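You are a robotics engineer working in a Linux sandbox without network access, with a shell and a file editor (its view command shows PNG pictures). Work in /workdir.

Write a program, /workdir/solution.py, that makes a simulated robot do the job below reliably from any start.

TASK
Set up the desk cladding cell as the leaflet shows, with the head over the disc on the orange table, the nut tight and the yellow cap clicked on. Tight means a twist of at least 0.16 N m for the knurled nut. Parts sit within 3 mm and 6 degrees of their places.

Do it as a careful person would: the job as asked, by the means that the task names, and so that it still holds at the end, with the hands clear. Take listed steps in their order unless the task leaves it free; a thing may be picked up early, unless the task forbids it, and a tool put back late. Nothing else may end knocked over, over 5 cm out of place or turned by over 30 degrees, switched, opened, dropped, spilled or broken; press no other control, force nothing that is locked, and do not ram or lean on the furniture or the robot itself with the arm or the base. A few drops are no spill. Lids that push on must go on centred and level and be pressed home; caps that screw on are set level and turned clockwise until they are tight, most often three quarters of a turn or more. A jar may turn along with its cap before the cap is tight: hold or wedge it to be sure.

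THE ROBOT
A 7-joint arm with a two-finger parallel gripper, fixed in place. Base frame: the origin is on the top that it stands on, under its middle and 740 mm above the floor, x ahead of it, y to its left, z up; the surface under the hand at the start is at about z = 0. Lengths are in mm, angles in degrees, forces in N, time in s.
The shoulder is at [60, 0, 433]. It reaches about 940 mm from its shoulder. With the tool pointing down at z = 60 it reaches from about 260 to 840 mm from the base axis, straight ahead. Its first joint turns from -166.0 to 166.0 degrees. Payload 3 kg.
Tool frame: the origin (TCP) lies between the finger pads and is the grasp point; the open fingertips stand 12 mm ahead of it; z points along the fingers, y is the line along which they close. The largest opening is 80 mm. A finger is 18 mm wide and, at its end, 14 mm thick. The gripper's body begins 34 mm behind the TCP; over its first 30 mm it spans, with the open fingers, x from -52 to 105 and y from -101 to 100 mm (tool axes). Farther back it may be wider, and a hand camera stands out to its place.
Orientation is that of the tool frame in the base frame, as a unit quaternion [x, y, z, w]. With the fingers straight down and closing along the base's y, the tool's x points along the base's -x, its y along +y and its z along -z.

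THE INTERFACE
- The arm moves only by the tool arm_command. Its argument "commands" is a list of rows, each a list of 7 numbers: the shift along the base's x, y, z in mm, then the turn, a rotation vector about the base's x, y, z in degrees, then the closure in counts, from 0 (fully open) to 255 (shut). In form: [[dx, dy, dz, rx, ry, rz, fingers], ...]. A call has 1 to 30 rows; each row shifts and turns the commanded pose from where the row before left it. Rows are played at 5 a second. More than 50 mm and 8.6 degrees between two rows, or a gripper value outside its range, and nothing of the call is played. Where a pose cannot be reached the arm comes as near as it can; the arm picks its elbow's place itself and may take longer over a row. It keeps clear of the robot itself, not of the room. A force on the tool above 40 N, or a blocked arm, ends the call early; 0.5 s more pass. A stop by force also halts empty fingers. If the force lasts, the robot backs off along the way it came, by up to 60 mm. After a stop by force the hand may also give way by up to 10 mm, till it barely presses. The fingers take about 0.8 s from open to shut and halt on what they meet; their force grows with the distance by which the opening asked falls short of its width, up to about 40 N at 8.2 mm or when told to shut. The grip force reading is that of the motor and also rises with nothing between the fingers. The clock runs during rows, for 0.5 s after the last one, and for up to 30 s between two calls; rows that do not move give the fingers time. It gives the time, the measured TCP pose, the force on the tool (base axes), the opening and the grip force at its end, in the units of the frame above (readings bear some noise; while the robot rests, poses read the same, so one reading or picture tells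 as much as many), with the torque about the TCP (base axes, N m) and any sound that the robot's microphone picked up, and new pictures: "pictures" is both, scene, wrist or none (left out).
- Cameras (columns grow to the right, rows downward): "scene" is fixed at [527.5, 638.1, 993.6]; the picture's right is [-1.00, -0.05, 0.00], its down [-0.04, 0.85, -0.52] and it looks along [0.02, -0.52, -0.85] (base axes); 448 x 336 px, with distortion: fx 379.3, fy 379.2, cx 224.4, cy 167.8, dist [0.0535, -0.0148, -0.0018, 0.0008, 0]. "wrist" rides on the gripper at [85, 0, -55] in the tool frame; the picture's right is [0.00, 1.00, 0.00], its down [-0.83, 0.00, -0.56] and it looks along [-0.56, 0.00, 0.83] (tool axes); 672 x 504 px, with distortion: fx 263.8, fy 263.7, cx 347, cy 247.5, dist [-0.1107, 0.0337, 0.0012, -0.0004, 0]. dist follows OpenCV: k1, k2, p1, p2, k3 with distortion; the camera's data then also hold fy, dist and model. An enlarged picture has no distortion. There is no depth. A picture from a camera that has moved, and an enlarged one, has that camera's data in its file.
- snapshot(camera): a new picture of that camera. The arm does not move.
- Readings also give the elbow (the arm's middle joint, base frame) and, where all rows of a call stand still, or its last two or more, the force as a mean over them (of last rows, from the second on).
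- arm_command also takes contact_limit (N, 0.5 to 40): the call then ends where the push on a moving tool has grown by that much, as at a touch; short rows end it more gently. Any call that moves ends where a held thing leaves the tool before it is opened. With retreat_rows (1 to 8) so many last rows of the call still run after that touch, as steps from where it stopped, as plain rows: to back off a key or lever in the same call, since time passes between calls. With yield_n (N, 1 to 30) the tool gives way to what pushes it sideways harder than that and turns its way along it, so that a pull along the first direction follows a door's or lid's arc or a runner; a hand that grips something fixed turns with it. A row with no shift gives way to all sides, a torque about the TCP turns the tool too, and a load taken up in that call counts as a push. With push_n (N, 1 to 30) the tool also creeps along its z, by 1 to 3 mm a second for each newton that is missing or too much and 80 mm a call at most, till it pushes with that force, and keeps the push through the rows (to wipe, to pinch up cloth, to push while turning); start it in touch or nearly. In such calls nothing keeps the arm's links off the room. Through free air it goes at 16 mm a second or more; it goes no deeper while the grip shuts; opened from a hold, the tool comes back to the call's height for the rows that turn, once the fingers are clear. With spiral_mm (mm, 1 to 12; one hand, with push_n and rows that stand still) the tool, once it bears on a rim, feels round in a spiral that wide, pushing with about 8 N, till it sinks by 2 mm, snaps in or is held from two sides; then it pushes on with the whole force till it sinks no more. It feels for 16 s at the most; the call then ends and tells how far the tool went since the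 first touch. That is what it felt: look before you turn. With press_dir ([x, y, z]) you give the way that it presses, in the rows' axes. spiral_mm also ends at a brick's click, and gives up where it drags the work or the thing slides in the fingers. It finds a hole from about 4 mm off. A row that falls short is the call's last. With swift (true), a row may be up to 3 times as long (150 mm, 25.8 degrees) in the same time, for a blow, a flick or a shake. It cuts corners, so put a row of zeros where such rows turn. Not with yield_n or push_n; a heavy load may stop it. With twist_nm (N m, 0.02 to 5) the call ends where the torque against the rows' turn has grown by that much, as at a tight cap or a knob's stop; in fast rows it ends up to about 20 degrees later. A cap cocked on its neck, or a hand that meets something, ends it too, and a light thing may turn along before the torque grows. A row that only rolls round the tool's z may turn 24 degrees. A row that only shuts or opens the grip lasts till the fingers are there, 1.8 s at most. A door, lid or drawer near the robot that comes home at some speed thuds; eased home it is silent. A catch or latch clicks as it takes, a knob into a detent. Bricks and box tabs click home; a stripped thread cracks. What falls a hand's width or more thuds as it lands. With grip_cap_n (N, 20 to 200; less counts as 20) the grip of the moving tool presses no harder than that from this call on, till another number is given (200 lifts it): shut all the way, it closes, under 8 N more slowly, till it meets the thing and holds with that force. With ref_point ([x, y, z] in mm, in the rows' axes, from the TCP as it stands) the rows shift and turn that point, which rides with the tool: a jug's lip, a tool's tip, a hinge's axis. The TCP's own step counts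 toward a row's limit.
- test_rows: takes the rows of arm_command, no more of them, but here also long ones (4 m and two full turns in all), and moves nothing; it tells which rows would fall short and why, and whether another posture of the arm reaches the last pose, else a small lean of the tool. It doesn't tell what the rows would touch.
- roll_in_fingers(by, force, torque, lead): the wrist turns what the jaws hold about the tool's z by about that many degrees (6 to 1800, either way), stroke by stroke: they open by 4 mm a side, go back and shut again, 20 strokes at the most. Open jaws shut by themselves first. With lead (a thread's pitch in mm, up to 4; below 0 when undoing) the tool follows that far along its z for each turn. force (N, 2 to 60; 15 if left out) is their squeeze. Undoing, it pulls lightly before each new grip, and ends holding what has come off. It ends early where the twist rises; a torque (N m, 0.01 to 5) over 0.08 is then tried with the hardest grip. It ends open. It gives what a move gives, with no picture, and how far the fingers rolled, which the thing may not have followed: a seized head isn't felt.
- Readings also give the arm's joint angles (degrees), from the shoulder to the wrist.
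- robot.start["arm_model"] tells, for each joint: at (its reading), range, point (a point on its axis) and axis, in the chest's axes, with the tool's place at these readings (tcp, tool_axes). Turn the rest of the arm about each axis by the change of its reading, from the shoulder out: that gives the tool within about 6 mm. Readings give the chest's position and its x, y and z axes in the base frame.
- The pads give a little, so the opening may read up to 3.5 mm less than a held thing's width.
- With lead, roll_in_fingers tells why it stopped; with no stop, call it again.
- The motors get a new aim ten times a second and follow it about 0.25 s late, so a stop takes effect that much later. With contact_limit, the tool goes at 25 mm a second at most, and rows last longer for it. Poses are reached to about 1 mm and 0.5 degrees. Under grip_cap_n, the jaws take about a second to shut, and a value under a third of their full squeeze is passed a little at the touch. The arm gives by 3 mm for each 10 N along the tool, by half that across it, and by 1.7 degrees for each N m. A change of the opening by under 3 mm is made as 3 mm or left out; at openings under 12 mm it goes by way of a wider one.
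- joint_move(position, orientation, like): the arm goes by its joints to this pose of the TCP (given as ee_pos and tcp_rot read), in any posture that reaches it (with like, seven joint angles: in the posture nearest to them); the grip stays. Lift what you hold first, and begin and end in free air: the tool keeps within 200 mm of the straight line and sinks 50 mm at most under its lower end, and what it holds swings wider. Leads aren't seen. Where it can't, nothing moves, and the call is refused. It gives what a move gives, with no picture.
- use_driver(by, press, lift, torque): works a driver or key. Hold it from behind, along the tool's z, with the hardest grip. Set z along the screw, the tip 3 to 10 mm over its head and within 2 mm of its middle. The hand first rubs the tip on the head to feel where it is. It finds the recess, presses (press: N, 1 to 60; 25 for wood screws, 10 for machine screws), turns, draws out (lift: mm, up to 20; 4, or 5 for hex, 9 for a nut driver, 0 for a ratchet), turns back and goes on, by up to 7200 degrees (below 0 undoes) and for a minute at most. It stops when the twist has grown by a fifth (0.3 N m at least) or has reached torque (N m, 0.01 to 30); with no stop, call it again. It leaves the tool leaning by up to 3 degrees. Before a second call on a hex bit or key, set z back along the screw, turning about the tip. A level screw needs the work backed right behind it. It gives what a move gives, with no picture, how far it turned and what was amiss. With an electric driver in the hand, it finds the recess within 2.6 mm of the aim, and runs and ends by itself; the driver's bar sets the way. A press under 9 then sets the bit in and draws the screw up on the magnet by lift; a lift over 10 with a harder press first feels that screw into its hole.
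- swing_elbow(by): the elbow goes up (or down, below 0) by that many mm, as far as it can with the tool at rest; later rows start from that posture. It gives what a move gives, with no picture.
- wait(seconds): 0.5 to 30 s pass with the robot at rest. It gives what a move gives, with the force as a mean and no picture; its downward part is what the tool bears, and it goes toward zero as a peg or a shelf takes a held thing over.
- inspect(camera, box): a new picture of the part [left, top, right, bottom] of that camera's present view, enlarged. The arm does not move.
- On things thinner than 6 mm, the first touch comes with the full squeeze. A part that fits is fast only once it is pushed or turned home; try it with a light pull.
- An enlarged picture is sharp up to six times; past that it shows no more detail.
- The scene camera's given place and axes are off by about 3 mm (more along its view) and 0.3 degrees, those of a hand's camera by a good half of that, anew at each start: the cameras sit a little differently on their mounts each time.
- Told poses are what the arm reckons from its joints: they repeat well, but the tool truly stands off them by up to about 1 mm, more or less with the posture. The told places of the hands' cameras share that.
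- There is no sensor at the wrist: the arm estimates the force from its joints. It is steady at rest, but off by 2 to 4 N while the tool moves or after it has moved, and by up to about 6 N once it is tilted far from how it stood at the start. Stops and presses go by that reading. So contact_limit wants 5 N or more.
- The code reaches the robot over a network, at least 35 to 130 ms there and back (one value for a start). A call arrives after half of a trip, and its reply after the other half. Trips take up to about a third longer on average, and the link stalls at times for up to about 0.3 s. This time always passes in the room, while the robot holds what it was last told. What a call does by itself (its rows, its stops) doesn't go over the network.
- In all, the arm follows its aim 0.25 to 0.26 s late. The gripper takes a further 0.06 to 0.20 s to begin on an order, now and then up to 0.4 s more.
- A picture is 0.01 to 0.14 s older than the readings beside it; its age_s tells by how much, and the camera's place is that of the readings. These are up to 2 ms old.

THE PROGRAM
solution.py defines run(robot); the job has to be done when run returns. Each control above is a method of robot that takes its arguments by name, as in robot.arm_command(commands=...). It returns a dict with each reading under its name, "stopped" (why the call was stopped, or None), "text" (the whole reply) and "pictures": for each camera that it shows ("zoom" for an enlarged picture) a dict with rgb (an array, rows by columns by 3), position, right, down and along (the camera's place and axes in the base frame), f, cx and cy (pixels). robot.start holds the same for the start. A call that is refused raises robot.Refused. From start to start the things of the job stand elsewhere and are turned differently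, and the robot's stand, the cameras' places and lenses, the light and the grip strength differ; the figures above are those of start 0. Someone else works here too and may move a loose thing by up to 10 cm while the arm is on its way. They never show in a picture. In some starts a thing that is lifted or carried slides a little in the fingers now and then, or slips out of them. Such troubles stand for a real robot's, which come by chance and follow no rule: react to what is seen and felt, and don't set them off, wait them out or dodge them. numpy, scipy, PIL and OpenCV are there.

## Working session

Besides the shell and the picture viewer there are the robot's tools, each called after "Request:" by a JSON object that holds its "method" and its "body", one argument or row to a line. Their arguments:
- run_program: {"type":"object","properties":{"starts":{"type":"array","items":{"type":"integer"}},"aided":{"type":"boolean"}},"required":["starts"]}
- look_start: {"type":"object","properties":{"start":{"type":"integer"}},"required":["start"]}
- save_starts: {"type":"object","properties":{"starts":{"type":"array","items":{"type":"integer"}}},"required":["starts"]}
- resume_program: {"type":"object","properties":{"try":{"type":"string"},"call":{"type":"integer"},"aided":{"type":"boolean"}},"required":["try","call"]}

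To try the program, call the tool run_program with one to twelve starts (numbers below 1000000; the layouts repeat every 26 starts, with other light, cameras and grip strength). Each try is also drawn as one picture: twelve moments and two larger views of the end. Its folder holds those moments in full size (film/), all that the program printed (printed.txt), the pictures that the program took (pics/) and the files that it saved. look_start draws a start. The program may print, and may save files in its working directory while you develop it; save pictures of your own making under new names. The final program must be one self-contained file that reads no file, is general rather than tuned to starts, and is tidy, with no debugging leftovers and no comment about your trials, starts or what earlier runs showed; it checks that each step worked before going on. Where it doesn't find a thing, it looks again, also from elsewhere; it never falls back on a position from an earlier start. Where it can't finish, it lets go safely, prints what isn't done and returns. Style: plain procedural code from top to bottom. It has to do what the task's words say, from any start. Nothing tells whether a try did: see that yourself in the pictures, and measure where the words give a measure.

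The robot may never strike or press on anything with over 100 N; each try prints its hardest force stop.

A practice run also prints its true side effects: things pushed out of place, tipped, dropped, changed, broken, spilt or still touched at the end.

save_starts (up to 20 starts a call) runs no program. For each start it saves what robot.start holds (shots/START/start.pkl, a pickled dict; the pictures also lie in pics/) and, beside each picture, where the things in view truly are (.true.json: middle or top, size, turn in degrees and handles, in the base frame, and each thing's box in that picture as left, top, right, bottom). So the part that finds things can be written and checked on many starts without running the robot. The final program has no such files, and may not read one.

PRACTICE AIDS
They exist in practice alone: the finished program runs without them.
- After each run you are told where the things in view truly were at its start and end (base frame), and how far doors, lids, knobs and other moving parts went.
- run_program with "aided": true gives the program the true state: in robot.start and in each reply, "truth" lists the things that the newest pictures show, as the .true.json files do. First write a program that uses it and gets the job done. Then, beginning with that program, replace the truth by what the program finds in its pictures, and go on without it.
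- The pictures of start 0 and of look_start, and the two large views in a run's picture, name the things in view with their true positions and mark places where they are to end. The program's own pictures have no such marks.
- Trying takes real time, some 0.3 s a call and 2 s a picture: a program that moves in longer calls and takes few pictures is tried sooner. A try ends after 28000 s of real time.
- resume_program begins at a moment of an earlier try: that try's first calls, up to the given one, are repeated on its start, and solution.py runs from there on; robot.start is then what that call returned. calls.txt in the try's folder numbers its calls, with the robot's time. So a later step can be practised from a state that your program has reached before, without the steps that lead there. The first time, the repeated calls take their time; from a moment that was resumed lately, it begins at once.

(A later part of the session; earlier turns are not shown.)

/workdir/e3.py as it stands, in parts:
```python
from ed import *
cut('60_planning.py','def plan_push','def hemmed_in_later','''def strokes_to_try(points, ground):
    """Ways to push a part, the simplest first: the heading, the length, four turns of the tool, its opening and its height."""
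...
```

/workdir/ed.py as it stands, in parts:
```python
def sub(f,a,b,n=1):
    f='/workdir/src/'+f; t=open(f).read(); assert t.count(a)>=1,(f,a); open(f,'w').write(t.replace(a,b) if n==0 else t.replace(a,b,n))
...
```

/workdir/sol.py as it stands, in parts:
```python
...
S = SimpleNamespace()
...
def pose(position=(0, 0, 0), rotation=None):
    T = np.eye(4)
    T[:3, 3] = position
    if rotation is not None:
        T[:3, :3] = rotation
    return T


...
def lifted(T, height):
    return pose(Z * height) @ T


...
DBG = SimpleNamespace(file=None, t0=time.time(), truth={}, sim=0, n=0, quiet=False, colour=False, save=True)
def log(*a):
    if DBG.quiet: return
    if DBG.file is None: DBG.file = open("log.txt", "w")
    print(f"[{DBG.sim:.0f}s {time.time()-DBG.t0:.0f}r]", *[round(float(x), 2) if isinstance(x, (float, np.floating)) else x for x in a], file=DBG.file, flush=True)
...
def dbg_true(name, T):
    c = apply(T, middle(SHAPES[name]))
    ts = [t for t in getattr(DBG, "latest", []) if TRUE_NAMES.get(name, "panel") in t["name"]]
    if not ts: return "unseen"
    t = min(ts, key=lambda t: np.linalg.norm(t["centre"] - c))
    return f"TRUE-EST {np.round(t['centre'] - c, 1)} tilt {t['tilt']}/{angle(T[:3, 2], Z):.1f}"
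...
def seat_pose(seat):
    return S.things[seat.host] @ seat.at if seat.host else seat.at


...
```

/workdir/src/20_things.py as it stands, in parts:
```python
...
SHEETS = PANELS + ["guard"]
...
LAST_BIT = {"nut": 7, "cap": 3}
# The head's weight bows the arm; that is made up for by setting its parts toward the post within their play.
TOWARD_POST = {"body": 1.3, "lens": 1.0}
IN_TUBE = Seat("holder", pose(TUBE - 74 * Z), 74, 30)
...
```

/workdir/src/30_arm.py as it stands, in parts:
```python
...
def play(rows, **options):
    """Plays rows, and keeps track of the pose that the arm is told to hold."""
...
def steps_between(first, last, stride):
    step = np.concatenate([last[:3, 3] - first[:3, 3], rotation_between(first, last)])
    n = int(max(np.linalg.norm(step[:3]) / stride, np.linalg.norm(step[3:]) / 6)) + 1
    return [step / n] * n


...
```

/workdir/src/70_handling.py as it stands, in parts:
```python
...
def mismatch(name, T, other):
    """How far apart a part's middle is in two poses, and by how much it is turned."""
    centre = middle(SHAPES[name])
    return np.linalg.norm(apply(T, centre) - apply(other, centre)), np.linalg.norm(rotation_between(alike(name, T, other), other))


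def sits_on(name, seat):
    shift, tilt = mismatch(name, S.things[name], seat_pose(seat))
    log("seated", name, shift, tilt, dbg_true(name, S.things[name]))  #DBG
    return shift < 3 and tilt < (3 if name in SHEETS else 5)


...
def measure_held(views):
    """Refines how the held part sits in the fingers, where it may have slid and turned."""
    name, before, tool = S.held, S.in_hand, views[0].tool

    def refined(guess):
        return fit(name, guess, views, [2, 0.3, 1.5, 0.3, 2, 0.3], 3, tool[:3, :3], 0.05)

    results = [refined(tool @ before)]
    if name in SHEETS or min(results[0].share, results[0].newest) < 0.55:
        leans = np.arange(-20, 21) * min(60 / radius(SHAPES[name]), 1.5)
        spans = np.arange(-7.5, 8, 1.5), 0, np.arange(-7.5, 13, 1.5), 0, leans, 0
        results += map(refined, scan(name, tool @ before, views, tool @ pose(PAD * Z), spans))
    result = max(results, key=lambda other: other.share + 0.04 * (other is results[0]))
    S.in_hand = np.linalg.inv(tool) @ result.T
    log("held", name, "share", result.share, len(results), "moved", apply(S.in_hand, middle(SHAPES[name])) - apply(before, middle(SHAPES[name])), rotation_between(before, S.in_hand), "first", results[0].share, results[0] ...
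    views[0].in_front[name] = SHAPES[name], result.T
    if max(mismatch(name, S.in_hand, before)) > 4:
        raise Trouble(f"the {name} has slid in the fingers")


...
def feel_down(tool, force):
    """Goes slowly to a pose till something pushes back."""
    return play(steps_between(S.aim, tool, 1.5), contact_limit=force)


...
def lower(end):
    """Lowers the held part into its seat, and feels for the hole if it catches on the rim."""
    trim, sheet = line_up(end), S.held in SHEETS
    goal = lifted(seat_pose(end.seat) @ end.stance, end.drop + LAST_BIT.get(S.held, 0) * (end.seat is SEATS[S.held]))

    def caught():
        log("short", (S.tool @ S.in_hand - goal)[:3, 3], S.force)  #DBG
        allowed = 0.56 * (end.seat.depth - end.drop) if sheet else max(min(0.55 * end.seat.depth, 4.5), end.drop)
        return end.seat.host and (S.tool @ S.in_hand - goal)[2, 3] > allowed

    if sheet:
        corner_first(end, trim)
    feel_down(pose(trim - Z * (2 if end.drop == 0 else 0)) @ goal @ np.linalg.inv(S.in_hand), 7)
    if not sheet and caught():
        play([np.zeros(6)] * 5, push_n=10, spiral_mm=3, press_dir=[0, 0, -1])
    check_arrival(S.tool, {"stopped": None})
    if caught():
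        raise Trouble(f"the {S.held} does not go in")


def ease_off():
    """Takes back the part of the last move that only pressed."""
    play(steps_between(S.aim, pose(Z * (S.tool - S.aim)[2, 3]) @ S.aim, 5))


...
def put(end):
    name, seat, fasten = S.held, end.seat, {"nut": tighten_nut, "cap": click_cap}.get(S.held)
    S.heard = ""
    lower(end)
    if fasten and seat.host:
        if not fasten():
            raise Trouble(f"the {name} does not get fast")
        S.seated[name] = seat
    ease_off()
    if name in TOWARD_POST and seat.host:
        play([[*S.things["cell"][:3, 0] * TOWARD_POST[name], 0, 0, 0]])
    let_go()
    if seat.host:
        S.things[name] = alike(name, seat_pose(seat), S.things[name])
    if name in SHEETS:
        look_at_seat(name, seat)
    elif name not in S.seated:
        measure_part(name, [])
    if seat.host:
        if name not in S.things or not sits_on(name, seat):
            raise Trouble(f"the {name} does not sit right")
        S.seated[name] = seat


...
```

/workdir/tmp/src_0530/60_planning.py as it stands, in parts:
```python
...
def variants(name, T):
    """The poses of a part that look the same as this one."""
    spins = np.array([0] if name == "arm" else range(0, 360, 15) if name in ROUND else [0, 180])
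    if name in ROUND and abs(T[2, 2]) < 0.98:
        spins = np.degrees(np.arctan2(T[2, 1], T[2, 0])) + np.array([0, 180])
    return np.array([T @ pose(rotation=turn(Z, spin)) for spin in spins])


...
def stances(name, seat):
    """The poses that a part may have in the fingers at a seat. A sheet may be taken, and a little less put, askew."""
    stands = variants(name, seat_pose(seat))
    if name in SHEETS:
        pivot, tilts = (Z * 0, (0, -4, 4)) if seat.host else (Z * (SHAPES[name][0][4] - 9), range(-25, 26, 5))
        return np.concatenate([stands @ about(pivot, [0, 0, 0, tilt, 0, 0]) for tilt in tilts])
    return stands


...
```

```bash
cd /workdir && cat ed.py && cp -r src tmp/src_0630 && python3 - <<'E'
from ed import *
H='src/70_handling.py'
sub(H,'''    feel_down(pose(trim - Z * (2 if end.drop == 0 else 0)) @ goal @ np.linalg.inv(S.in_hand), 7)
    if not sheet and caught():
        play([np.zeros(6)] * 5, push_n=10, spiral_mm=3, press_dir=[0, 0, -1])
''','''    bottom = pose(trim - Z * (2 if end.drop == 0 else 0)) @ goal @ np.linalg.inv(S.in_hand)
    feel_down(bottom, 7)
    if caught():
        if sheet:
            feel_down(bottom, 10)
        else:
            play([np.zeros(6)] * 5, push_n=10, spiral_mm=3, press_dir=[0, 0, -1])
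''')
sub(H,'other.share + 0.04 * (other is results[0])','other.share + 0.08 * (other is results[0])')
sub(H,'''    """Takes back the part of the last move that only pressed."""
    play(steps_between(S.aim, pose(Z * (S.tool - S.aim)[2, 3]) @ S.aim, 5))
''','''    """Takes back the part of the last move that only pressed."""
    play(steps_between(S.aim, pose((S.tool - S.aim)[:3, 3] * (1 if S.held in SHEETS else Z)) @ S.aim, 5))
''')
sub(H,'''    shift, tilt = mismatch(name, S.things[name], seat_pose(seat))
    log("seated", name, shift, tilt, dbg_true(name, S.things[name]))  #DBG
    return shift < 3 and tilt < (3 if name in SHEETS else 5)
''','''    """Whether a part is in a seat. It can't be too deep, so that much of the measure is left out."""
    place = seat_pose(seat)
    shift, tilt = mismatch(name, lifted(S.things[name], np.clip((place - S.things[name])[2, 3], 0, 3)), place)
    log("seated", name, shift, tilt, dbg_true(name, S.things[name]))  #DBG
    return shift < 2.5 and tilt < 2.5 if name in SHEETS else shift < 3 and tilt < 5
''')
sub(H,'''        play([[*S.things["cell"][:3, 0] * TOWARD_POST[name], 0, 0, 0]])''','''        play([[*S.things["cell"][:3, :2] @ TOWARD_POST[name], 0, 0, 0]])''')
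sub('src/20_things.py','''# The head's weight bows the arm; that is made up for by setting its parts toward the post within their play.
TOWARD_POST = {"body": 1.3, "lens": 1.0}''','''# The arm sags in its play and the nut drags it round; the head's parts make up for that within their own play.
TOWARD_POST = {"body": (1.3, -0.7), "lens": (1.1, -0.6)}''')
E
grep -h -E "seated (panel|guard)" runs/021_start*/log.txt | cut -c1-110
```

```text
def sub(f,a,b,n=1):
    f='/workdir/src/'+f; t=open(f).read(); assert t.count(a)>=1,(f,a); open(f,'w').write(t.replace(a,b) if n==0 else t.replace(a,b,n))
def cut(f,a,b,new):
    f='/workdir/src/'+f; t=open(f).read(); i=t.index(a); j=t.index(b,i) if b else len(t); open(f,'w').write(t[:i]+new+t[j:])
[630s 1006r] seated panel 1 1.12 0.51 TRUE-EST [-0.3 -1.   1.4] tilt 0/0.4
[689s 1099r] seated panel 2 1.87 0.21 TRUE-EST [ 0.8 -1.1  2.4] tilt 0/0.2
[743s 1181r] seated guard 0.89 0.77 TRUE-EST [-1.2 -0.4  0.2] tilt 0/0.8
[814s 1313r] seated panel 3 0.83 0.09 TRUE-EST [ 0.3 -0.7  1.9] tilt 0/0.1
[882s 1388r] seated guard 0.3 1.32 TRUE-EST [ 0.1 -0.3  0.2] tilt 0/1.3
[643s 996r] seated panel 1 4.07 3.68 TRUE-EST [0.1 0.3 1.9] tilt 4/3.7
[692s 1063r] seated panel 1 1.67 0.6 TRUE-EST [ 0.6 -0.2  1.9] tilt 0/0.6
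[753s 1144r] seated panel 2 2.3 0.38 TRUE-EST [-0.3  0.6  2.7] tilt 0/0.3
[804s 1225r] seated guard 0.79 0.79 TRUE-EST [-1.1  0.4 -0.3] tilt 0/0.8
[859s 1308r] seated panel 3 1.46 0.51 TRUE-EST [-1.2 -0.2  1.5] tilt 0/0.5
[957s 1410r] seated guard 0.36 0.88 TRUE-EST [-0.7 -0.3 -0.3] tilt 0/0.9
[863s 1636r] seated panel 1 0.99 0.23 TRUE-EST [-0.5 -0.4  1. ] tilt 0/0.2
[927s 1696r] seated panel 2 2.28 2.89 TRUE-EST [-0.3 -0.4  0.9] tilt 3/2.9
[983s 1748r] seated guard 0.72 0.5 TRUE-EST [ 0.6 -0.6  0. ] tilt 0/0.5
[1040s 1805r] seated panel 3 1.33 0.69 TRUE-EST [-0.8  0.3  1.5] tilt 0/0.7
[1106s 1863r] seated guard 0.72 0.27 TRUE-EST [ 0.2 -1.1 -0.3] tilt 0/0.3
[602s 913r] seated panel 1 2.64 1.93 TRUE-EST [-0.2 -1.9  1. ] tilt 2/1.9
[600s 970r] seated panel 1 1.58 0.39 TRUE-EST [ 1.3 -0.1  2. ] tilt 0/0.3
[660s 1064r] seated panel 2 1.08 0.33 TRUE-EST [ 0.9 -0.6  1.5] tilt 0/0.3
[716s 1139r] seated guard 1.04 1.0 TRUE-EST [-0.3 -0.8  0.6] tilt 0/1.0
[773s 1220r] seated panel 3 1.97 0.6 TRUE-EST [1.6 0.1 2. ] tilt 0/0.6
[844s 1318r] seated guard 0.98 0.42 TRUE-EST [-0.1  0.7  0.5] tilt 0/0.4
[627s 1018r] seated panel 1 1.27 0.34 TRUE-EST [-0.6  0.8  1.2] tilt 0/0.2
[688s 1102r] seated panel 2 0.55 0.34 TRUE-EST [0.  0.4 0.9] tilt 0/0.3
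[743s 1176r] seated guard 0.84 0.44 TRUE-EST [ 0.6 -0.1  0.2] tilt 0/0.4
[800s 1268r] seated panel 3 2.11 0.36 TRUE-EST [1.1 0.7 1.9] tilt 0/0.3
[872s 1352r] seated guard 1.22 1.06 TRUE-EST [ 0.1 -0.3 -0.4] tilt 0/1.1
[589s 894r] seated panel 1 3.46 2.87 TRUE-EST [-0.8 -0.2  1.3] tilt 3/2.9
[639s 984r] seated panel 1 1.69 0.2 TRUE-EST [0.5 0.4 2.1] tilt 0/0.2
[707s 1080r] seated panel 2 1.0 0.19 TRUE-EST [ 0.6 -0.2  0.6] tilt 0/0.1
[760s 1144r] seated guard 1.28 0.09 TRUE-EST [0.6 0.2 1. ] tilt 0/0.0
[907s 1391r] seated panel 3 5.13 3.26 TRUE-EST [0.2 0.7 2.3] tilt 4/3.3
[965s 1456r] seated panel 3 2.14 0.45 TRUE-EST [-0.8  0.3  2.1] tilt 0/0.4
[1083s 1583r] seated guard 1.18 0.36 TRUE-EST [-0.4 -0.4 -0.1] tilt 0/0.4Traceback (most recent call last):
  File "<stdin>", line 3, in <module>
  File "/workdir/ed.py", line 2, in sub
    f='/workdir/src/'+f; t=open(f).read(); assert t.count(a)>=1,(f,a); open(f,'w').write(t.replace(a,b) if n==0 else t.replace(a,b,n))
                           ~~~~^^^
FileNotFoundError: [Errno 2] No such file or directory: '/workdir/src/src/70_handling.py'
```

```bash
cd /workdir && python3 - <<'E'
from ed import *
H='70_handling.py'
sub(H,'''    feel_down(pose(trim - Z * (2 if end.drop == 0 else 0)) @ goal @ np.linalg.inv(S.in_hand), 7)
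    if not sheet and caught():
        play([np.zeros(6)] * 5, push_n=10, spiral_mm=3, press_dir=[0, 0, -1])
''','''    bottom = pose(trim - Z * (2 if end.drop == 0 else 0)) @ goal @ np.linalg.inv(S.in_hand)
    feel_down(bottom, 7)
    if caught():
        if sheet:
            feel_down(bottom, 10)
        else:
            play([np.zeros(6)] * 5, push_n=10, spiral_mm=3, press_dir=[0, 0, -1])
''')
sub(H,'other.share + 0.04 * (other is results[0])','other.share + 0.08 * (other is results[0])')
sub(H,'''    """Takes back the part of the last move that only pressed."""
    play(steps_between(S.aim, pose(Z * (S.tool - S.aim)[2, 3]) @ S.aim, 5))
''','''    """Takes back the part of the last move that only pressed."""
    play(steps_between(S.aim, pose((S.tool - S.aim)[:3, 3] * (1 if S.held in SHEETS else Z)) @ S.aim, 5))
''')
sub(H,'''    shift, tilt = mismatch(name, S.things[name], seat_pose(seat))
    log("seated", name, shift, tilt, dbg_true(name, S.things[name]))  #DBG
    return shift < 3 and tilt < (3 if name in SHEETS else 5)
''','''    """Whether a part is in a seat. It can't be too deep, so that much of the measure is left out."""
    place = seat_pose(seat)
    shift, tilt = mismatch(name, lifted(S.things[name], np.clip((place - S.things[name])[2, 3], 0, 3)), place)
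    log("seated", name, shift, tilt, dbg_true(name, S.things[name]))  #DBG
    return shift < 2.5 and tilt < 2.5 if name in SHEETS else shift < 3 and tilt < 5
''')
sub(H,'''        play([[*S.things["cell"][:3, 0] * TOWARD_POST[name], 0, 0, 0]])''','''        play([[*S.things["cell"][:3, :2] @ TOWARD_POST[name], 0, 0, 0]])''')
sub('20_things.py','''# The head's weight bows the arm; that is made up for by setting its parts toward the post within their play.
TOWARD_POST = {"body": 1.3, "lens": 1.0}''','''# The arm sags in its play and the nut drags it round; the head's parts make up for that within their own play.
TOWARD_POST = {"body": (1.3, -0.7), "lens": (1.1, -0.6)}''')
E
python3 lg.py 021_start11 -v 610:644 | cut -c1-150; python3 lg.py 021_start9 -v 565:590 | cut -c1-150
```

```text
== 021_start11
610 . [258.6 -225.8 210.5] F [2.1 -3.4 -2.0] op 3.8 30.1 q [-46 -8 -3 167 -2 31 -2]
612 . [419.6 -155.9 322.4] F [1.4 -2.4 -0.9] op 3.8 30.4 q [-24 -12 0 148 2 54 22]
613 . [491.7 23.4 467.9] F [-0.3 -2.9 -2.0] op 3.8 29.9 q [0 -16 1 128 5 77 45]
614 . [492.1 23.0 422.8] F [-2.0 -1.5 -1.3] op 3.8 29.8 q [0 -14 1 133 6 70 45]
615 . [491.6 23.2 377.6] F [2.1 -2.4 -1.0] op 3.8 30.3 q [0 -11 2 137 6 63 44]
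616 . [492.1 23.1 332.2] F [0.7 -1.7 0.0] op 3.8 30.0 q [0 -6 2 140 6 56 44]
617 . [491.9 23.3 287.1] F [-0.6 -1.6 -1.5] op 3.8 29.7 q [0 -2 2 142 7 49 43]
618 . [491.8 23.1 242.2] F [0.7 -2.0 -0.9] op 3.8 29.6 q [0 4 2 143 7 42 42]
618 . [492.3 22.8 197.1] F [-0.2 -2.0 -1.5] op 3.8 30.1 q [0 11 2 143 8 35 41]
618 view 96
618 view 97
618 host plate share 0.57 moved [-1.5 -0.04 0.24] [-0.22 -0.18 0.56]
618 register plate 0.74 [-0.7 0.37 -0.18] [0.74 0.55 0.54]
618 held panel 1 share 0.7 4 moved [-1.92 -0.04 -1.03] [-0.15 0.23 0.24] first 0.7 0.91 TRUE-EST [0.2 0.1 -0.6] tilt 4/3.8
623 . [489.3 25.1 158.8] F [0.3 -2.4 -1.5] op 3.8 29.8 q [0 17 2 143 8 30 41]
623 view 98
623 view 99
623 host plate share 0.6 moved [0.15 0.13 -0.27] [-0.31 -0.13 -0.02]
623 register plate 0.71 [-0.41 0.06 0.59] [0.71 0.53 0.5]
623 held panel 1 share 0.77 4 moved [-0.46 -0.1 -0.27] [0.1 -0. -0.] first 0.77 0.94 TRUE-EST [0.1 0.1 -0.5] tilt 4/4.3
626 . [489.1 25.8 154.4] F [-0.5 -2.4 -0.8] op 3.8 29.8 q [1 18 2 143 8 29 41]
627 . [488.3 25.9 151.6] F [0.4 -2.3 -1.5] op 3.8 30.4 q [1 18 2 143 8 29 41]
628 . [488.8 27.1 149.3] F [0.8 -1.6 -1.8] op 3.8 29.6 q [1 18 2 143 8 28 41]
628 steer [-0.26 -0.82 -0.24] [-0.26 0.67 0.]
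628 corner [5.1 -42.6 4.6 -27.6 3.7 -27.3]
628 . [492.6 21.1 154.4] F [1.5 -2.3 -1.0] op 3.8 29.3 q [-3 19 4 140 12 35 35]
630 . [493.0 21.0 144.4] F [0.4 -1.5 0.6] op 3.8 29.8 q [-3 21 4 140 12 34 35]
632 . [496.9 16.3 144.8] F [-1.2 1.2 0.7] op 3.8 29.5 q [-4 21 4 138 12 35 34]
634 . [490.4 23.1 140.2] F [-1.2 0.5 -1.8] op 3.8 29.8 q [0 20 2 142 9 28 39]
637 . [489.2 24.8 132.3] F [1.8 -4.6 -0.1] op 3.8 29.8 q [0 22 2 142 9 26 40] stopped in row 9: TOUCH
637 short [0.86 -1.01 1.73] [1.8 -4.6 -0.1]
638 . [489.2 24.8 132.3] F [1.8 -4.4 0.0] op 3.8 30.2 q [0 22 2 142 9 26 40]
639 . [489.2 24.8 132.2] F [1.9 -4.4 -0.1] op 15.8 0.1 q [0 22 2 142 9 26 40]
640 . [489.2 24.8 191.7] F [0.3 -2.9 -2.0] op 15.8 0.0 q [1 12 2 144 8 34 41]
640 travel 1 0 to [574.52 114.54 320.69] q [15. 17. -1. 110. -5. 76. 65.]
641 . [489.2 25.1 236.6] F [0.9 -1.3 -2.6] op 15.8 0.0 q [1 5 1 144 7 41 42]
643 . [574.5 114.5 321.0] F [1.1 -1.6 -2.5] op 15.8 0.1 q [14 17 0 110 -5 76 65]
643 view 100
643 view 101
643 host plate share 0.47 moved [0.1 0.33 0.32] [0.07 -0. -0.12]
643 register plate 0.6 [-0.57 -0.16 0.8] [0.6 0.48 0.45]
643 at seat panel 1 plate [0.18 0.69 0.64 0.69] [0.16 3.75 -1.59] [-3.65 0.45 -0.13]
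643 seated panel 1 4.07 3.68 TRUE-EST [0.1 0.3 1.9] tilt 4/3.7
643 TROUBLE the panel 1 does not sit right
== 021_start9
568 . [190.0 404.7 146.8] F [0.8 -0.7 -0.7] op 3.7 35.0 q [83 18 -12 150 -32 11 -78]
568 view 85
568 view 86
568 host plate share 0.61 moved [-0.15 -0.13 -0.01] [-0.06 0.04 -0.01]
568 register plate 0.61 [0.86 0.31 0.05] [0.61 0.5 0.46]
568 held panel 1 share 0.77 4 moved [0.09 0.28 -0.02] [-0.32 0.2 -0.15] first 0.77 0.87 TRUE-EST [-0.7 0. 0.] tilt 0/0.3
571 . [189.8 404.9 143.2] F [1.0 -0.5 -1.4] op 3.7 35.4 q [83 18 -13 150 -32 10 -77]
572 . [189.8 405.2 139.9] F [0.9 -0.7 -1.7] op 3.7 35.3 q [83 19 -13 150 -32 10 -77]
573 . [190.5 405.3 137.3] F [0.3 -1.1 -1.5] op 3.7 34.6 q [83 20 -13 149 -32 9 -77]
573 steer [-0.48 -0.41 0.26] [0.35 -0.45 0.]
573 corner [-39.7 5.1 -41.4 4.6 3.7 4.1]
574 . [184.6 404.0 138.4] F [0.7 -1.0 -1.4] op 3.7 35.0 q [94 20 -22 149 -42 10 -65]
576 . [184.9 404.5 128.7] F [1.7 -0.2 -0.9] op 3.7 34.9 q [95 22 -23 148 -42 8 -64]
577 . [178.7 404.9 128.7] F [4.8 -1.1 -1.6] op 3.7 34.7 q [97 22 -23 148 -43 9 -62]
579 . [187.5 404.6 129.7] F [4.7 -0.8 -2.4] op 3.7 35.1 q [85 21 -14 149 -35 8 -73]
582 . [189.7 405.1 117.9] F [0.7 -1.6 0.9] op 3.7 34.9 q [84 24 -14 148 -35 7 -74] stopped in row 9: TOUCH
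582 short [-0.1 -0.26 -1.03] [0.7 -1.6 0.9]
583 . [189.7 405.1 117.9] F [1.0 -1.7 1.0] op 3.7 35.2 q [84 24 -14 148 -35 7 -74]
584 . [189.7 405.1 117.9] F [0.8 -1.6 0.6] op 15.6 0.1 q [84 24 -14 148 -35 7 -74]
586 . [189.3 404.6 177.7] F [0.6 1.1 -0.6] op 15.6 0.0 q [79 12 -8 152 -30 16 -80]
586 travel 1 0 to [252.41 522.93 323.3] q [75. 19. -2. 108. -11. 72. -104.]
587 . [189.5 404.5 222.6] F [1.2 -0.6 -1.1] op 15.6 0.0 q [77 3 -5 153 -24 23 -85]
589 . [252.5 522.6 323.5] F [0.3 -1.6 -0.7] op 15.6 0.1 q [74 18 -1 108 -12 72 -104]
589 view 87
589 view 88
589 host plate share 0.55 moved [-0.14 -0.1 -0.09] [-0.05 0.02 -0.]
589 register plate 0.48 [1.83 0.48 0.34] [0.48 0.47 0.46]
589 at seat panel 1 plate [0.59 0.68 0.67 0.59] [0.49 -3.25 -1.07] [2.86 -0.14 -0.02]
589 seated panel 1 3.46 2.87 TRUE-EST [-0.8 -0.2 1.3] tilt 3/2.9
589 TROUBLE the panel 1 does not sit right
```

```bash
cd /workdir && grep -E "TROUBLE.*(slipped|slid)" runs/0{1,2}*/log.txt | sed -E 's/runs\///; s/\/log.txt//; s/ [0-9]+r\]//' | cut -c1-100; grep -c "grip " runs/0{17,19,21}*/log.txt | tr '\n' ' ' | sed 's/runs\///g; s/\/log.txt//g'
```

```text
012_start1:[452s TROUBLE the lens has slid in the fingers
012_start5:[136s TROUBLE the nozzle has slid in the fingers
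012_start8:[247s TROUBLE the nozzle slipped in the fingers
017_start4:[76s TROUBLE the disc slipped in the fingers
017_start5:[155s TROUBLE the block slipped in the fingers
017_start5:[172s TROUBLE the block slipped in the fingers
017_start5:[542s TROUBLE the body slipped in the fingers
017_start5:[588s TROUBLE the lens has slid in the fingers
017_start5:[675s TROUBLE the panel 1 has slid in the fingers
017_start8:[107s TROUBLE the block has slid in the fingers
017_start8:[256s TROUBLE the nozzle slipped in the fingers
017_start8:[280s TROUBLE the nozzle slipped in the fingers
017_start8:[656s TROUBLE the lens slipped in the fingers
017_start8:[682s TROUBLE the lens has slid in the fingers
017_start8:[775s TROUBLE the panel 1 has slid in the fingers
017_start8:[850s TROUBLE the panel 1 has slid in the fingers
018_start8:[257s TROUBLE the nozzle slipped in the fingers
018_start8:[315s TROUBLE the nozzle has slid in the fingers
018_start8:[371s TROUBLE the nozzle has slid in the fingers
018_start8:[416s TROUBLE the nozzle has slid in the fingers
018_start8:[460s TROUBLE the nozzle has slid in the fingers
018_start8:[629s TROUBLE the nozzle slipped in the fingers
018_start8:[678s TROUBLE the nozzle slipped in the fingers
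019_start1:[131s TROUBLE the collar slipped in the fingers
019_start13:[716s TROUBLE the nut has slid in the fingers
019_start4:[636s TROUBLE the panel 1 has slid in the fingers
019_start4:[660s TROUBLE the panel 1 has slid in the fingers
019_start4:[738s TROUBLE the panel 1 has slid in the fingers
019_start4:[757s TROUBLE the panel 1 has slid in the fingers
019_start4:[780s TROUBLE the panel 1 has slid in the fingers
019_start4:[799s TROUBLE the panel 1 has slid in the fingers
019_start5:[120s TROUBLE the nozzle slipped in the fingers
019_start5:[265s TROUBLE the nut slipped in the fingers
019_start5:[958s TROUBLE the guard has slid in the fingers
019_start5:[1004s TROUBLE the guard has slid in the fingers
019_start8:[640s TROUBLE the nozzle slipped in the fingers
021_start13:[256s TROUBLE the nut slipped in the fingers
021_start13:[821s TROUBLE the panel 1 has slid in the fingers
021_start9:[1023s TROUBLE the guard has slid in the fingers
017_start0:31 017_start4:23 017_start5:31 017_start8:50 019_start1:13 019_start12:32 019_start13:16 019_start19:32 019_start4:34 019_start5:39 019_start7:32 019_start8:23 021_start10:28 021_start11:33 021_start13:34 021_start14:20 021_start2:28 021_start3:29 021_start6:23 021_start9:35 
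```

```bash
cd /workdir && python3 - <<'E'
from ed import *
sub('60_planning.py','''    """The poses that a part may have in the fingers at a seat. A sheet may be taken, and a little less put, askew."""
    stands = variants(name, seat_pose(seat))
    if name in SHEETS:
''','''    """The poses that a part may have in the fingers at a seat. A sheet may be taken, and a little less racked, askew."""
    stands = variants(name, seat_pose(seat))
    if name in SHEETS and seat.host != "plate":
''')
E
python3 build.py; cat flt.py | head -30; cat fake.py | head -80
```

```text
import sys,re
for l in sys.stdin:
    l=re.sub(r'^\[.*?r\] ','',l.rstrip()); m=re.search(r'cost (\S+)',l)
    if m and float(m[1])<3.5 and 'stopover' not in l or re.match(r'\s*(travel|grip|steer|short \[|seated|TROUBLE|The cell|climbing)',l): continue
    print(re.sub(r'\s+',' ',l.replace('plan ','').replace(' final','').replace(' drop 0.0','')))
from off import *
import sol
class Refused(Exception): pass
class Fake:
    Refused=Refused
    def __init__(s,start): s.start=start; s.q=np.radians(start['joint angles']); s.T=pose(start['ee_pos'],Rotation.from_quat(start['tcp_rot']).as_matrix()); s.op=80; s.t=0; s.worst=(99,)
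    def reply(s,**k): return dict(ee_pos=s.T[:3,3].round(2).tolist(),tcp_rot=Rotation.from_matrix(s.T[:3,:3]).as_quat().tolist(),force=[0,0,0],opening=s.op,grip_force=0,time=s.t,text='',stopped=k.pop('stopped',None),**{'joint angles':np.degrees(s.q).tolist()},**k)
    def arm_command(s,commands,**k):
        for r in commands:
            T=about(s.T[:3,3],np.array(r[:6]))@s.T
            lo,hi=S.low,S.high; S.low,S.high=lo-.05,hi+.05
            q,ok=inverse(T[None],s.q[None]); S.low,S.high=lo,hi
            if not ok[0]: print('   short row at',s.T[:3,3],np.degrees(s.q).round()); break
            s.T,s.q=T,q[0]; s.op=max(80.2*(1-r[6]/255),s.width if r[6]==255 else 0)
            if r[:6]==[0,0,-1,0,0,0]: return s.reply(heard='snap')
        return s.reply()
    def joint_move(s,position,orientation,like):
        T=pose(position,Rotation.from_quat(orientation).as_matrix()); q,ok=inverse(T[None],np.radians(like)[None])
        if not ok[0]: raise Refused('no')
        s.T,s.q=T,q[0]; return s.reply()
    def roll_in_fingers(s,**k): s.op=41; return s.reply(stopped='torque asked for')
sol.dbg_reply=lambda r:0
sol.close_up=sol.register=sol.look_at_seat=sol.dbg_final=lambda *a:0; sol.measure_held=sol.measure_host=sol.measure_part=lambda *a:0
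_take,_push=sol.take,sol.push
def take(m): S.robot.width=m.width; _take(m)
def push(n):
    T=S.things[n]; p=plan_push(n); S.robot.width=0; _push(n); S.things[n]=pose((p[1][:3,3]-p[0][:3,3])*.9)@T
sol.take,sol.push=take,push
def survey():
    S.things=pickle.load(open(f'tmp/things{S.n}.pkl','rb'))
    S.things['wall']=S.things['cell']
    for k,s in zip(['guard']+PANELS,IN_RACK): S.seated[k]=s
sol.survey=survey
def la(n): raise Trouble('missing '+n)
sol.look_again=la
if __name__=='__main__':
  for n in map(int,sys.argv[1:]):
    print('== start',n); S.n=n; t=time.time()
    run(Fake(pickle.load(open(f'shots/{n}/start.pkl','rb')))); print('time',round(time.time()-t))
```

```bash
cd /workdir && (timeout 570 python3 fake.py 0 1 2 3 4 5 6 7 8 9 > tmp/fa.txt 2>&1 & timeout 570 python3 fake.py 10 11 12 13 14 15 16 17 18 19 > tmp/fb.txt 2>&1; wait); cat tmp/fa.txt tmp/fb.txt | python3 flt.py | grep -E "== |panel|guard|Not done|Gave|time|Error" | cut -c1-140
```

```text
== start 0
time 62
== start 1
panel 1 to plate cost 3.61 0.39 0.26 grip [-60. 0. 121.] leans [10, 10] askew [0, 0]
guard to plate cost 5.37 0.89 2.72 grip [30. 0. 48.] leans [0, 0] askew [0, 0] drop 11.4
time 75
== start 2
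time 52
== start 3
time 69
== start 4
time 73
== start 5
panel 1 to plate cost 3.62 0.4 0.26 grip [ 60. 0. 121.] leans [10, 10] askew [0, 0]
guard to plate cost 5.43 0.91 2.76 grip [30. 0. 48.] leans [0, 0] askew [0, 0] drop 11.4
time 72
== start 6
time 60
== start 7
panel 3 to plate cost 9.05 6.23 0.26 grip [-50. 0. 121.] leans [27, 10] askew [25, 0]
time 69
== start 8
== start 10
panel 2 to plate cost 3.65 2.64 0.24 grip [-10. 0. 116.] leans [14, 10] askew [10, 0]
panel 3 to plate cost 9.34 6.12 0.26 grip [-60. 0. 121.] leans [27, 10] askew [25, 0]
time 85
== start 11
guard to plate cost 4.64 0.65 3.18 grip [20. 0. 34.] leans [0, 0] askew [0, 0]
time 61
== start 12
panel 1 to plate cost 3.5 0.36 0.34 grip [ 70. 0. 107.] leans [10, 10] askew [0, 0]
time 57
== start 13
time 165
== start 14
time 51
== start 15
panel 1 to plate cost 3.63 0.41 0.26 grip [-60. 0. 121.] leans [10, 10] askew [0, 0]
guard to plate cost 5.47 0.94 2.78 grip [30. 0. 48.] leans [0, 0] askew [0, 0] drop 11.4
time 63
== start 16
time 59
== start 17
```

Request:
{"method": "run_program", "body": {
  "starts": [1,4,6,8,14,15,16,17,18],
  "aided": true
}}

```text
start 1: the program ran to its end; ended at 929 s after 510 calls; force stops 0; side effects: none; picture: runs/022_start1/film.png
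truly, at the start (base frame, mm): workpiece disc middle [106.0, 526.0, 9.0], turned 58.0 degrees; small die block middle [166.0, 404.0, 12.0], turned -18.0 degrees; height collar middle [271.0, 735.0, 11.0], turned -81.0 degrees; head arm middle [259.0, 460.0, 11.0], turned -162.0 degrees; powder nozzle middle [462.0, 307.0, 43.0], turned 43.0 degrees; head body middle [476.0, 436.0, 24.0], turned -37.0 degrees; lens barrel middle [380.0, 694.0, 22.0], turned -90.0 degrees; green screen panel middle [325.0, -33.0, 69.0], turned 0.0 degrees; green screen panel middle [325.0, -89.0, 69.0], turned 0.0 degrees; green screen panel middle [325.0, 23.0, 69.0], turned 0.0 degrees; gold spatter guard middle [325.0, 79.0, 32.0], turned 0.0 degrees; knurled nut middle [339.0, 474.0, 8.0], turned 155.0 degrees; yellow dust cap middle [305.0, 619.0, 8.0], turned -91.0 degrees; leaflet middle [625.0, 579.0, 133.0], turned -92.0 degrees
truly, at the end (base frame, mm): workpiece disc middle [288.0, 289.0, 47.0], turned -34.0 degrees; small die block middle [288.0, 208.0, 50.0], turned 90.0 degrees; height collar middle [368.0, 288.0, 111.0], turned -104.0 degrees; head arm middle [328.0, 288.0, 132.0], turned -90.0 degrees; powder nozzle middle [289.0, 288.0, 111.0], turned 71.0 degrees; head body middle [288.0, 288.0, 168.0], turned 129.0 degrees; lens barrel middle [288.0, 288.0, 204.0], turned 175.0 degrees; green screen panel middle [408.0, 250.0, 71.0], turned -90.0 degrees; green screen panel middle [309.0, 145.0, 71.0], turned 0.0 degrees; green screen panel middle [310.0, 353.0, 71.0], turned 0.0 degrees; gold spatter guard middle [212.0, 249.0, 34.0], turned -90.0 degrees; knurled nut middle [368.0, 288.0, 152.0], turned 105.0 degrees; yellow dust cap middle [287.0, 288.0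, 226.0], turned -101.0 degrees
The cell is set up.

start 4: the program ran to its end; ended at 1012 s after 549 calls; force stops 0; side effects: none; picture: runs/022_start4/film.png
truly, at the start (base frame, mm): workpiece disc middle [305.0, 498.0, 9.0], turned 34.0 degrees; small die block middle [477.0, 367.0, 12.0], turned 119.0 degrees; height collar middle [125.0, 364.0, 11.0], turned 143.0 degrees; head arm middle [282.0, 659.0, 11.0], turned 4.0 degrees; powder nozzle middle [359.0, 629.0, 13.0], turned -149.0 degrees; head body middle [38.0, 522.0, 24.0], turned -136.0 degrees; lens barrel middle [192.0, 567.0, 22.0], turned 162.0 degrees; green screen panel middle [325.0, 67.0, 69.0], turned 0.0 degrees; green screen panel middle [325.0, 11.0, 69.0], turned 0.0 degrees; green screen panel middle [325.0, 123.0, 69.0], turned 0.0 degrees; gold spatter guard middle [325.0, 179.0, 32.0], turned 0.0 degrees; knurled nut middle [471.0, 550.0, 8.0], turned -153.0 degrees; yellow dust cap middle [137.0, 635.0, 8.0], turned 147.0 degrees
truly, at the end (base frame, mm): workpiece disc middle [288.0, 388.0, 47.0], turned 80.0 degrees; small die block middle [288.0, 308.0, 50.0], turned 90.0 degrees; height collar middle [368.0, 388.0, 111.0], turned 13.0 degrees; head arm middle [328.0, 388.0, 132.0], turned -90.0 degrees; powder nozzle middle [289.0, 389.0, 111.0], turned -60.0 degrees; head body middle [288.0, 389.0, 168.0], turned 46.0 degrees; lens barrel middle [288.0, 389.0, 204.0], turned -67.0 degrees; green screen panel middle [408.0, 350.0, 71.0], turned -90.0 degrees; green screen panel middle [309.0, 245.0, 71.0], turned 0.0 degrees; green screen panel middle [309.0, 455.0, 71.0], turned 0.0 degrees; gold spatter guard middle [212.0, 349.0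, 34.0], turned -90.0 degrees; knurled nut middle [368.0, 388.0, 152.0], turned -19.0 degrees; yellow dust cap middle [287.0, 389.0, 226.0], turned 131.0 degrees
The cell is set up.

start 6: the program ran to its end; ended at 945 s after 516 calls; force stops 0; side effects: none; picture: runs/022_start6/film.png
truly, at the start (base frame, mm): workpiece disc middle [670.0, 390.0, 9.0], turned -69.0 degrees; small die block middle [747.0, 307.0, 12.0], turned -121.0 degrees; height collar middle [330.0, 83.0, 11.0], turned -53.0 degrees; head arm middle [664.0, -21.0, 11.0], turned 144.0 degrees; powder nozzle middle [537.0, 261.0, 43.0], turned 109.0 degrees; head body middle [554.0, -137.0, 24.0], turned -102.0 degrees; lens barrel middle [620.0, 155.0, 22.0], turned 166.0 degrees; green screen panel middle [313.0, -147.0, 69.0], turned -45.0 degrees; green screen panel middle [273.0, -187.0, 69.0], turned -45.0 degrees; green screen panel middle [352.0, -107.0, 69.0], turned -45.0 degrees; gold spatter guard middle [392.0, -68.0, 32.0], turned -45.0 degrees; knurled nut middle [572.0, 194.0, 8.0], turned 10.0 degrees; yellow dust cap middle [713.0, 249.0, 8.0], turned -38.0 degrees
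truly, at the end (base frame, mm): workpiece disc middle [514.0, 107.0, 47.0], turned -101.0 degrees; small die block middle [457.0, 50.0, 50.0], turned -135.0 degrees; height collar middle [570.0, 50.0, 111.0], turned -42.0 degrees; head arm middle [542.0, 78.0, 132.0], turned -136.0 degrees; powder nozzle middle [515.0, 106.0, 111.0], turned 50.0 degrees; head body middle [515.0, 107.0, 168.0], turned 0.0 degrees; lens barrel middle [515.0, 107.0, 204.0], turned 135.0 degrees; green screen panel middle [572.0, -5.0, 71.0], turned -135.0 degrees; green screen panel middle [428.0, -11.0, 71.0], turned -45.0 degrees; green screen panel middle [578.0, 139.0, 71.0], turned -45.0 degrees; gold spatter guard middle [432.0, 133.0, 34.0], turned -135.0 degrees; knurled nut middle [570.0, 50.0, 152.0], turned 151.0 degrees; yellow dust cap middle [514.0, 108.0, 226.0], turned -43.0 degrees
The cell is set up.

start 8: the program ran to its end; ended at 1090 s after 579 calls; force stops 0; side effects: none; picture: runs/022_start8/film.png
truly, at the start (base frame, mm): workpiece disc middle [655.0, 485.0, 9.0], turned 45.0 degrees; small die block middle [644.0, 303.0, 12.0], turned 6.0 degrees; height collar middle [422.0, 330.0, 11.0], turned 133.0 degrees; head arm middle [737.0, 245.0, 11.0], turned -42.0 degrees; powder nozzle middle [672.0, 46.0, 43.0], turned -137.0 degrees; head body middle [824.0, 154.0, 24.0], turned 68.0 degrees; lens barrel middle [411.0, 222.0, 22.0], turned -129.0 degrees; green screen panel middle [348.0, -112.0, 69.0], turned -45.0 degrees; green screen panel middle [308.0, -151.0, 69.0], turned -45.0 degrees; green screen panel middle [388.0, -72.0, 69.0], turned -45.0 degrees; gold spatter guard middle [427.0, -32.0, 32.0], turned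 -45.0 degrees; knurled nut middle [628.0, 9.0, 8.0], turned 49.0 degrees; yellow dust cap middle [483.0, 301.0, 8.0], turned 97.0 degrees
truly, at the end (base frame, mm): workpiece disc middle [548.0, 142.0, 47.0], turned 131.0 degrees; small die block middle [492.0, 85.0, 50.0], turned -135.0 degrees; height collar middle [605.0, 85.0, 111.0], turned 105.0 degrees; head arm middle [577.0, 113.0, 132.0], turned -135.0 degrees; powder nozzle middle [549.0, 141.0, 111.0], turned 15.0 degrees; head body middle [549.0, 141.0, 168.0], turned -55.0 degrees; lens barrel middle [548.0, 142.0, 204.0], turned -38.0 degrees; green screen panel middle [606.0, 29.0, 71.0], turned -135.0 degrees; green screen panel middle [464.0, 24.0, 71.0], turned -45.0 degrees; green screen panel middle [611.0, 174.0, 71.0], turned -45.0 degrees; gold spatter guard middle [468.0, 168.0, 34.0], turned -135.0 degrees; knurled nut middle [605.0, 85.0, 152.0], turned 117.0 degrees; yellow dust cap middle [548.0, 142.0, 226.0], turned -14.0 degrees
The cell is set up.

start 14: the program ran to its end; ended at 1053 s after 559 calls; force stops 0; side effects: none; picture: runs/022_start14/film.png
truly, at the start (base frame, mm): workpiece disc middle [582.0, 191.0, 9.0], turned -104.0 degrees; small die block middle [509.0, -122.0, 12.0], turned -32.0 degrees; height collar middle [672.0, 285.0, 11.0], turned 124.0 degrees; head arm middle [788.0, 280.0, 11.0], turned -41.0 degrees; powder nozzle middle [556.0, 330.0, 43.0], turned -89.0 degrees; head body middle [607.0, 394.0, 24.0], turned 173.0 degrees; lens barrel middle [840.0, 235.0, 22.0], turned 119.0 degrees; green screen panel middle [242.0, -218.0, 69.0], turned -45.0 degrees; green screen panel middle [202.0, -257.0, 69.0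], turned -45.0 degrees; green screen panel middle [281.0, -178.0, 69.0], turned -45.0 degrees; gold spatter guard middle [321.0, -138.0, 32.0], turned -45.0 degrees; knurled nut middle [396.0, 217.0, 8.0], turned -65.0 degrees; yellow dust cap middle [573.0, 100.0, 8.0], turned 95.0 degrees
truly, at the end (base frame, mm): workpiece disc middle [443.0, 36.0, 47.0], turned -92.0 degrees; small die block middle [386.0, -21.0, 50.0], turned 45.0 degrees; height collar middle [499.0, -21.0, 111.0], turned -113.0 degrees; head arm middle [471.0, 7.0, 132.0], turned -135.0 degrees; powder nozzle middle [444.0, 35.0, 111.0], turned 155.0 degrees; head body middle [442.0, 37.0, 168.0], turned 160.0 degrees; lens barrel middle [442.0, 38.0, 204.0], turned -76.0 degrees; green screen panel middle [500.0, -77.0, 71.0], turned -135.0 degrees; green screen panel middle [358.0, -82.0, 71.0], turned -45.0 degrees; green screen panel middle [505.0, 68.0, 71.0], turned -45.0 degrees; gold spatter guard middle [362.0, 62.0, 34.0], turned -135.0 degrees; knurled nut middle [499.0, -21.0, 152.0], turned -85.0 degrees; yellow dust cap middle [441.0, 38.0, 226.0], turned -18.0 degrees
The cell is set up.

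start 15: the program ran to its end; ended at 890 s after 478 calls; force stops 0; side effects: none; picture: runs/022_start15/film.png
truly, at the start (base frame, mm): workpiece disc middle [472.0, 122.0, 9.0], turned -117.0 degrees; small die block middle [163.0, 355.0, 12.0], turned 10.0 degrees; height collar middle [93.0, 404.0, 11.0], turned 14.0 degrees; head arm middle [312.0, 654.0, 11.0], turned -162.0 degrees; powder nozzle middle [237.0, 449.0, 43.0], turned 179.0 degrees; head body middle [480.0, 530.0, 24.0], turned 157.0 degrees; lens barrel middle [490.0, 261.0, 22.0], turned 98.0 degrees; green screen panel middle [325.0, -33.0, 69.0], turned 0.0 degrees; green screen panel middle [325.0, -89.0, 69.0], turned 0.0 degrees; green screen panel middle [325.0, 23.0, 69.0], turned 0.0 degrees; gold spatter guard middle [325.0, 79.0, 32.0], turned 0.0 degrees; knurled nut middle [474.0, 606.0, 8.0], turned 110.0 degrees; yellow dust cap middle [244.0, 468.0, 8.0], turned 151.0 degrees; leaflet middle [631.0, 569.0, 133.0], turned -89.0 degrees
truly, at the end (base frame, mm): workpiece disc middle [288.0, 288.0, 47.0], turned -42.0 degrees; small die block middle [288.0, 208.0, 50.0], turned -90.0 degrees; height collar middle [368.0, 288.0, 111.0], turned -8.0 degrees; head arm middle [328.0, 288.0, 132.0], turned -90.0 degrees; powder nozzle middle [289.0, 287.0, 111.0], turned -140.0 degrees; head body middle [288.0, 287.0, 168.0], turned -180.0 degrees; lens barrel middle [288.0, 288.0, 204.0], turned -173.0 degrees; green screen panel middle [408.0, 249.0, 71.0], turned -90.0 degrees; green screen panel middle [310.0, 145.0, 71.0], turned 0.0 degrees; green screen panel middle [309.0, 355.0, 71.0], turned 0.0 degrees; gold spatter guard middle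 [212.0, 249.0, 34.0], turned -90.0 degrees; knurled nut middle [368.0, 288.0, 152.0], turned 78.0 degrees; yellow dust cap middle [287.0, 288.0, 226.0], turned -153.0 degrees
The cell is set up.

start 16: the program ran to its end; ended at 798 s after 446 calls; force stops 1, the hardest at 40 N; side effects: none; picture: runs/022_start16/film.png
truly, at the start (base frame, mm): workpiece disc middle [460.0, 217.0, 9.0], turned 89.0 degrees; small die block middle [555.0, 186.0, 12.0], turned -58.0 degrees; height collar middle [809.0, 266.0, 11.0], turned -167.0 degrees; head arm middle [598.0, 342.0, 11.0], turned 105.0 degrees; powder nozzle middle [603.0, 104.0, 43.0], turned 85.0 degrees; head body middle [577.0, -129.0, 24.0], turned -32.0 degrees; lens barrel middle [667.0, 241.0, 22.0], turned -111.0 degrees; green screen panel middle [242.0, -218.0, 69.0], turned -45.0 degrees; green screen panel middle [202.0, -257.0, 69.0], turned -45.0 degrees; green screen panel middle [281.0, -178.0, 69.0], turned -45.0 degrees; gold spatter guard middle [321.0, -139.0, 32.0], turned -45.0 degrees; knurled nut middle [325.0, 126.0, 8.0], turned -154.0 degrees; yellow dust cap middle [831.0, 156.0, 8.0], turned -149.0 degrees
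truly, at the end (base frame, mm): workpiece disc middle [442.0, 35.0, 47.0], turned -87.0 degrees; small die block middle [386.0, -21.0, 50.0], turned 45.0 degrees; head arm middle [471.0, 7.0, 132.0], turned -135.0 degrees; powder nozzle middle [444.0, 35.0, 111.0], turned 141.0 degrees; head body middle [443.0, 35.0, 168.0], turned 51.0 degrees; lens barrel middle [443.0, 36.0, 204.0], turned -47.0 degrees; green screen panel middle [501.0, -76.0, 71.0], turned -135.0 degrees; green screen panel middle [358.0, -82.0, 71.0], turned -45.0 degrees; green screen panel middle [506.0, 67.0, 71.0], turned -45.0 degrees; gold spatter guard middle [362.0, 63.0, 34.0], turned -135.0 degrees; knurled nut middle [499.0, -21.0, 152.0], turned 178.0 degrees; yellow dust cap middle [442.0, 37.0, 226.0], turned 39.0 degrees
The cell is set up.

start 17: the program ran to its end; ended at 897 s after 492 calls; force stops 0; side effects: none; picture: runs/022_start17/film.png
truly, at the start (base frame, mm): workpiece disc middle [148.0, 368.0, 9.0], turned 104.0 degrees; small die block middle [28.0, 628.0, 12.0], turned 118.0 degrees; height collar middle [108.0, 558.0, 11.0], turned -2.0 degrees; head arm middle [302.0, 664.0, 11.0], turned -6.0 degrees; powder nozzle middle [185.0, 501.0, 43.0], turned -119.0 degrees; head body middle [277.0, 539.0, 24.0], turned 98.0 degrees; lens barrel middle [519.0, 365.0, 22.0], turned 41.0 degrees; green screen panel middle [325.0, 67.0, 69.0], turned 0.0 degrees; green screen panel middle [325.0, 11.0, 69.0], turned 0.0 degrees; green screen panel middle [325.0, 123.0, 69.0], turned 0.0 degrees; gold spatter guard middle [325.0, 179.0, 32.0], turned 0.0 degrees; knurled nut middle [174.0, 706.0, 8.0], turned -24.0 degrees; yellow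 dust cap middle [361.0, 769.0, 8.0], turned -161.0 degrees
truly, at the end (base frame, mm): workpiece disc middle [288.0, 388.0, 47.0], turned 92.0 degrees; small die block middle [288.0, 308.0, 50.0], turned 90.0 degrees; height collar middle [368.0, 388.0, 111.0], turned 4.0 degrees; head arm middle [328.0, 388.0, 132.0], turned -90.0 degrees; powder nozzle middle [289.0, 389.0, 111.0], turned -27.0 degrees; head body middle [288.0, 389.0, 168.0], turned 153.0 degrees; lens barrel middle [288.0, 389.0, 204.0], turned 8.0 degrees; green screen panel middle [408.0, 349.0, 71.0], turned -90.0 degrees; green screen panel middle [311.0, 245.0, 71.0], turned 0.0 degrees; green screen panel middle [309.0, 455.0, 71.0], turned 0.0 degrees; gold spatter guard middle [212.0, 351.0, 34.0], turned -90.0 degrees; knurled nut middle [368.0, 388.0, 152.0], turned 77.0 degrees; yellow dust cap middle [287.0, 389.0, 226.0], turned -22.0 degrees
The cell is set up.

start 18: the program ran to its end; ended at 963 s after 513 calls; force stops 0; side effects: none; picture: runs/022_start18/film.png
truly, at the start (base frame, mm): workpiece disc middle [774.0, -277.0, 9.0], turned -86.0 degrees; small die block middle [655.0, -167.0, 12.0], turned 88.0 degrees; height collar middle [515.0, 24.0, 11.0], turned -14.0 degrees; head arm middle [754.0, -58.0, 11.0], turned -140.0 degrees; powder nozzle middle [536.0, -347.0, 43.0], turned 100.0 degrees; head body middle [684.0, -255.0, 24.0], turned -171.0 degrees; lens barrel middle [536.0, -103.0, 22.0], turned -52.0 degrees; green screen panel middle [117.0, -275.0, 69.0], turned -90.0 degrees; green screen panel middle [61.0, -275.0, 69.0], turned -90.0 degrees; green screen panel middle [173.0, -275.0, 69.0], turned -90.0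 degrees; gold spatter guard middle [229.0, -275.0, 32.0], turned -90.0 degrees; knurled nut middle [810.0, -211.0, 8.0], turned -69.0 degrees; yellow dust cap middle [778.0, -334.0, 8.0], turned -27.0 degrees
truly, at the end (base frame, mm): workpiece disc middle [438.0, -238.0, 47.0], turned 80.0 degrees; small die block middle [358.0, -238.0, 50.0], turned 180.0 degrees; height collar middle [438.0, -318.0, 111.0], turned 149.0 degrees; head arm middle [438.0, -278.0, 132.0], turned -180.0 degrees; powder nozzle middle [437.0, -238.0, 112.0], turned 134.0 degrees; head body middle [437.0, -238.0, 169.0], turned 170.0 degrees; lens barrel middle [436.0, -237.0, 204.0], turned 128.0 degrees; green screen panel middle [400.0, -358.0, 71.0], turned 180.0 degrees; green screen panel middle [295.0, -259.0, 71.0], turned -90.0 degrees; green screen panel middle [505.0, -260.0, 71.0], turned -90.0 degrees; gold spatter guard middle [400.0, -162.0, 34.0], turned 180.0 degrees; knurled nut middle [438.0, -318.0, 152.0], turned 75.0 degrees; yellow dust cap middle [436.0, -236.0, 226.0], turned -169.0 degrees
The cell is set up.
```

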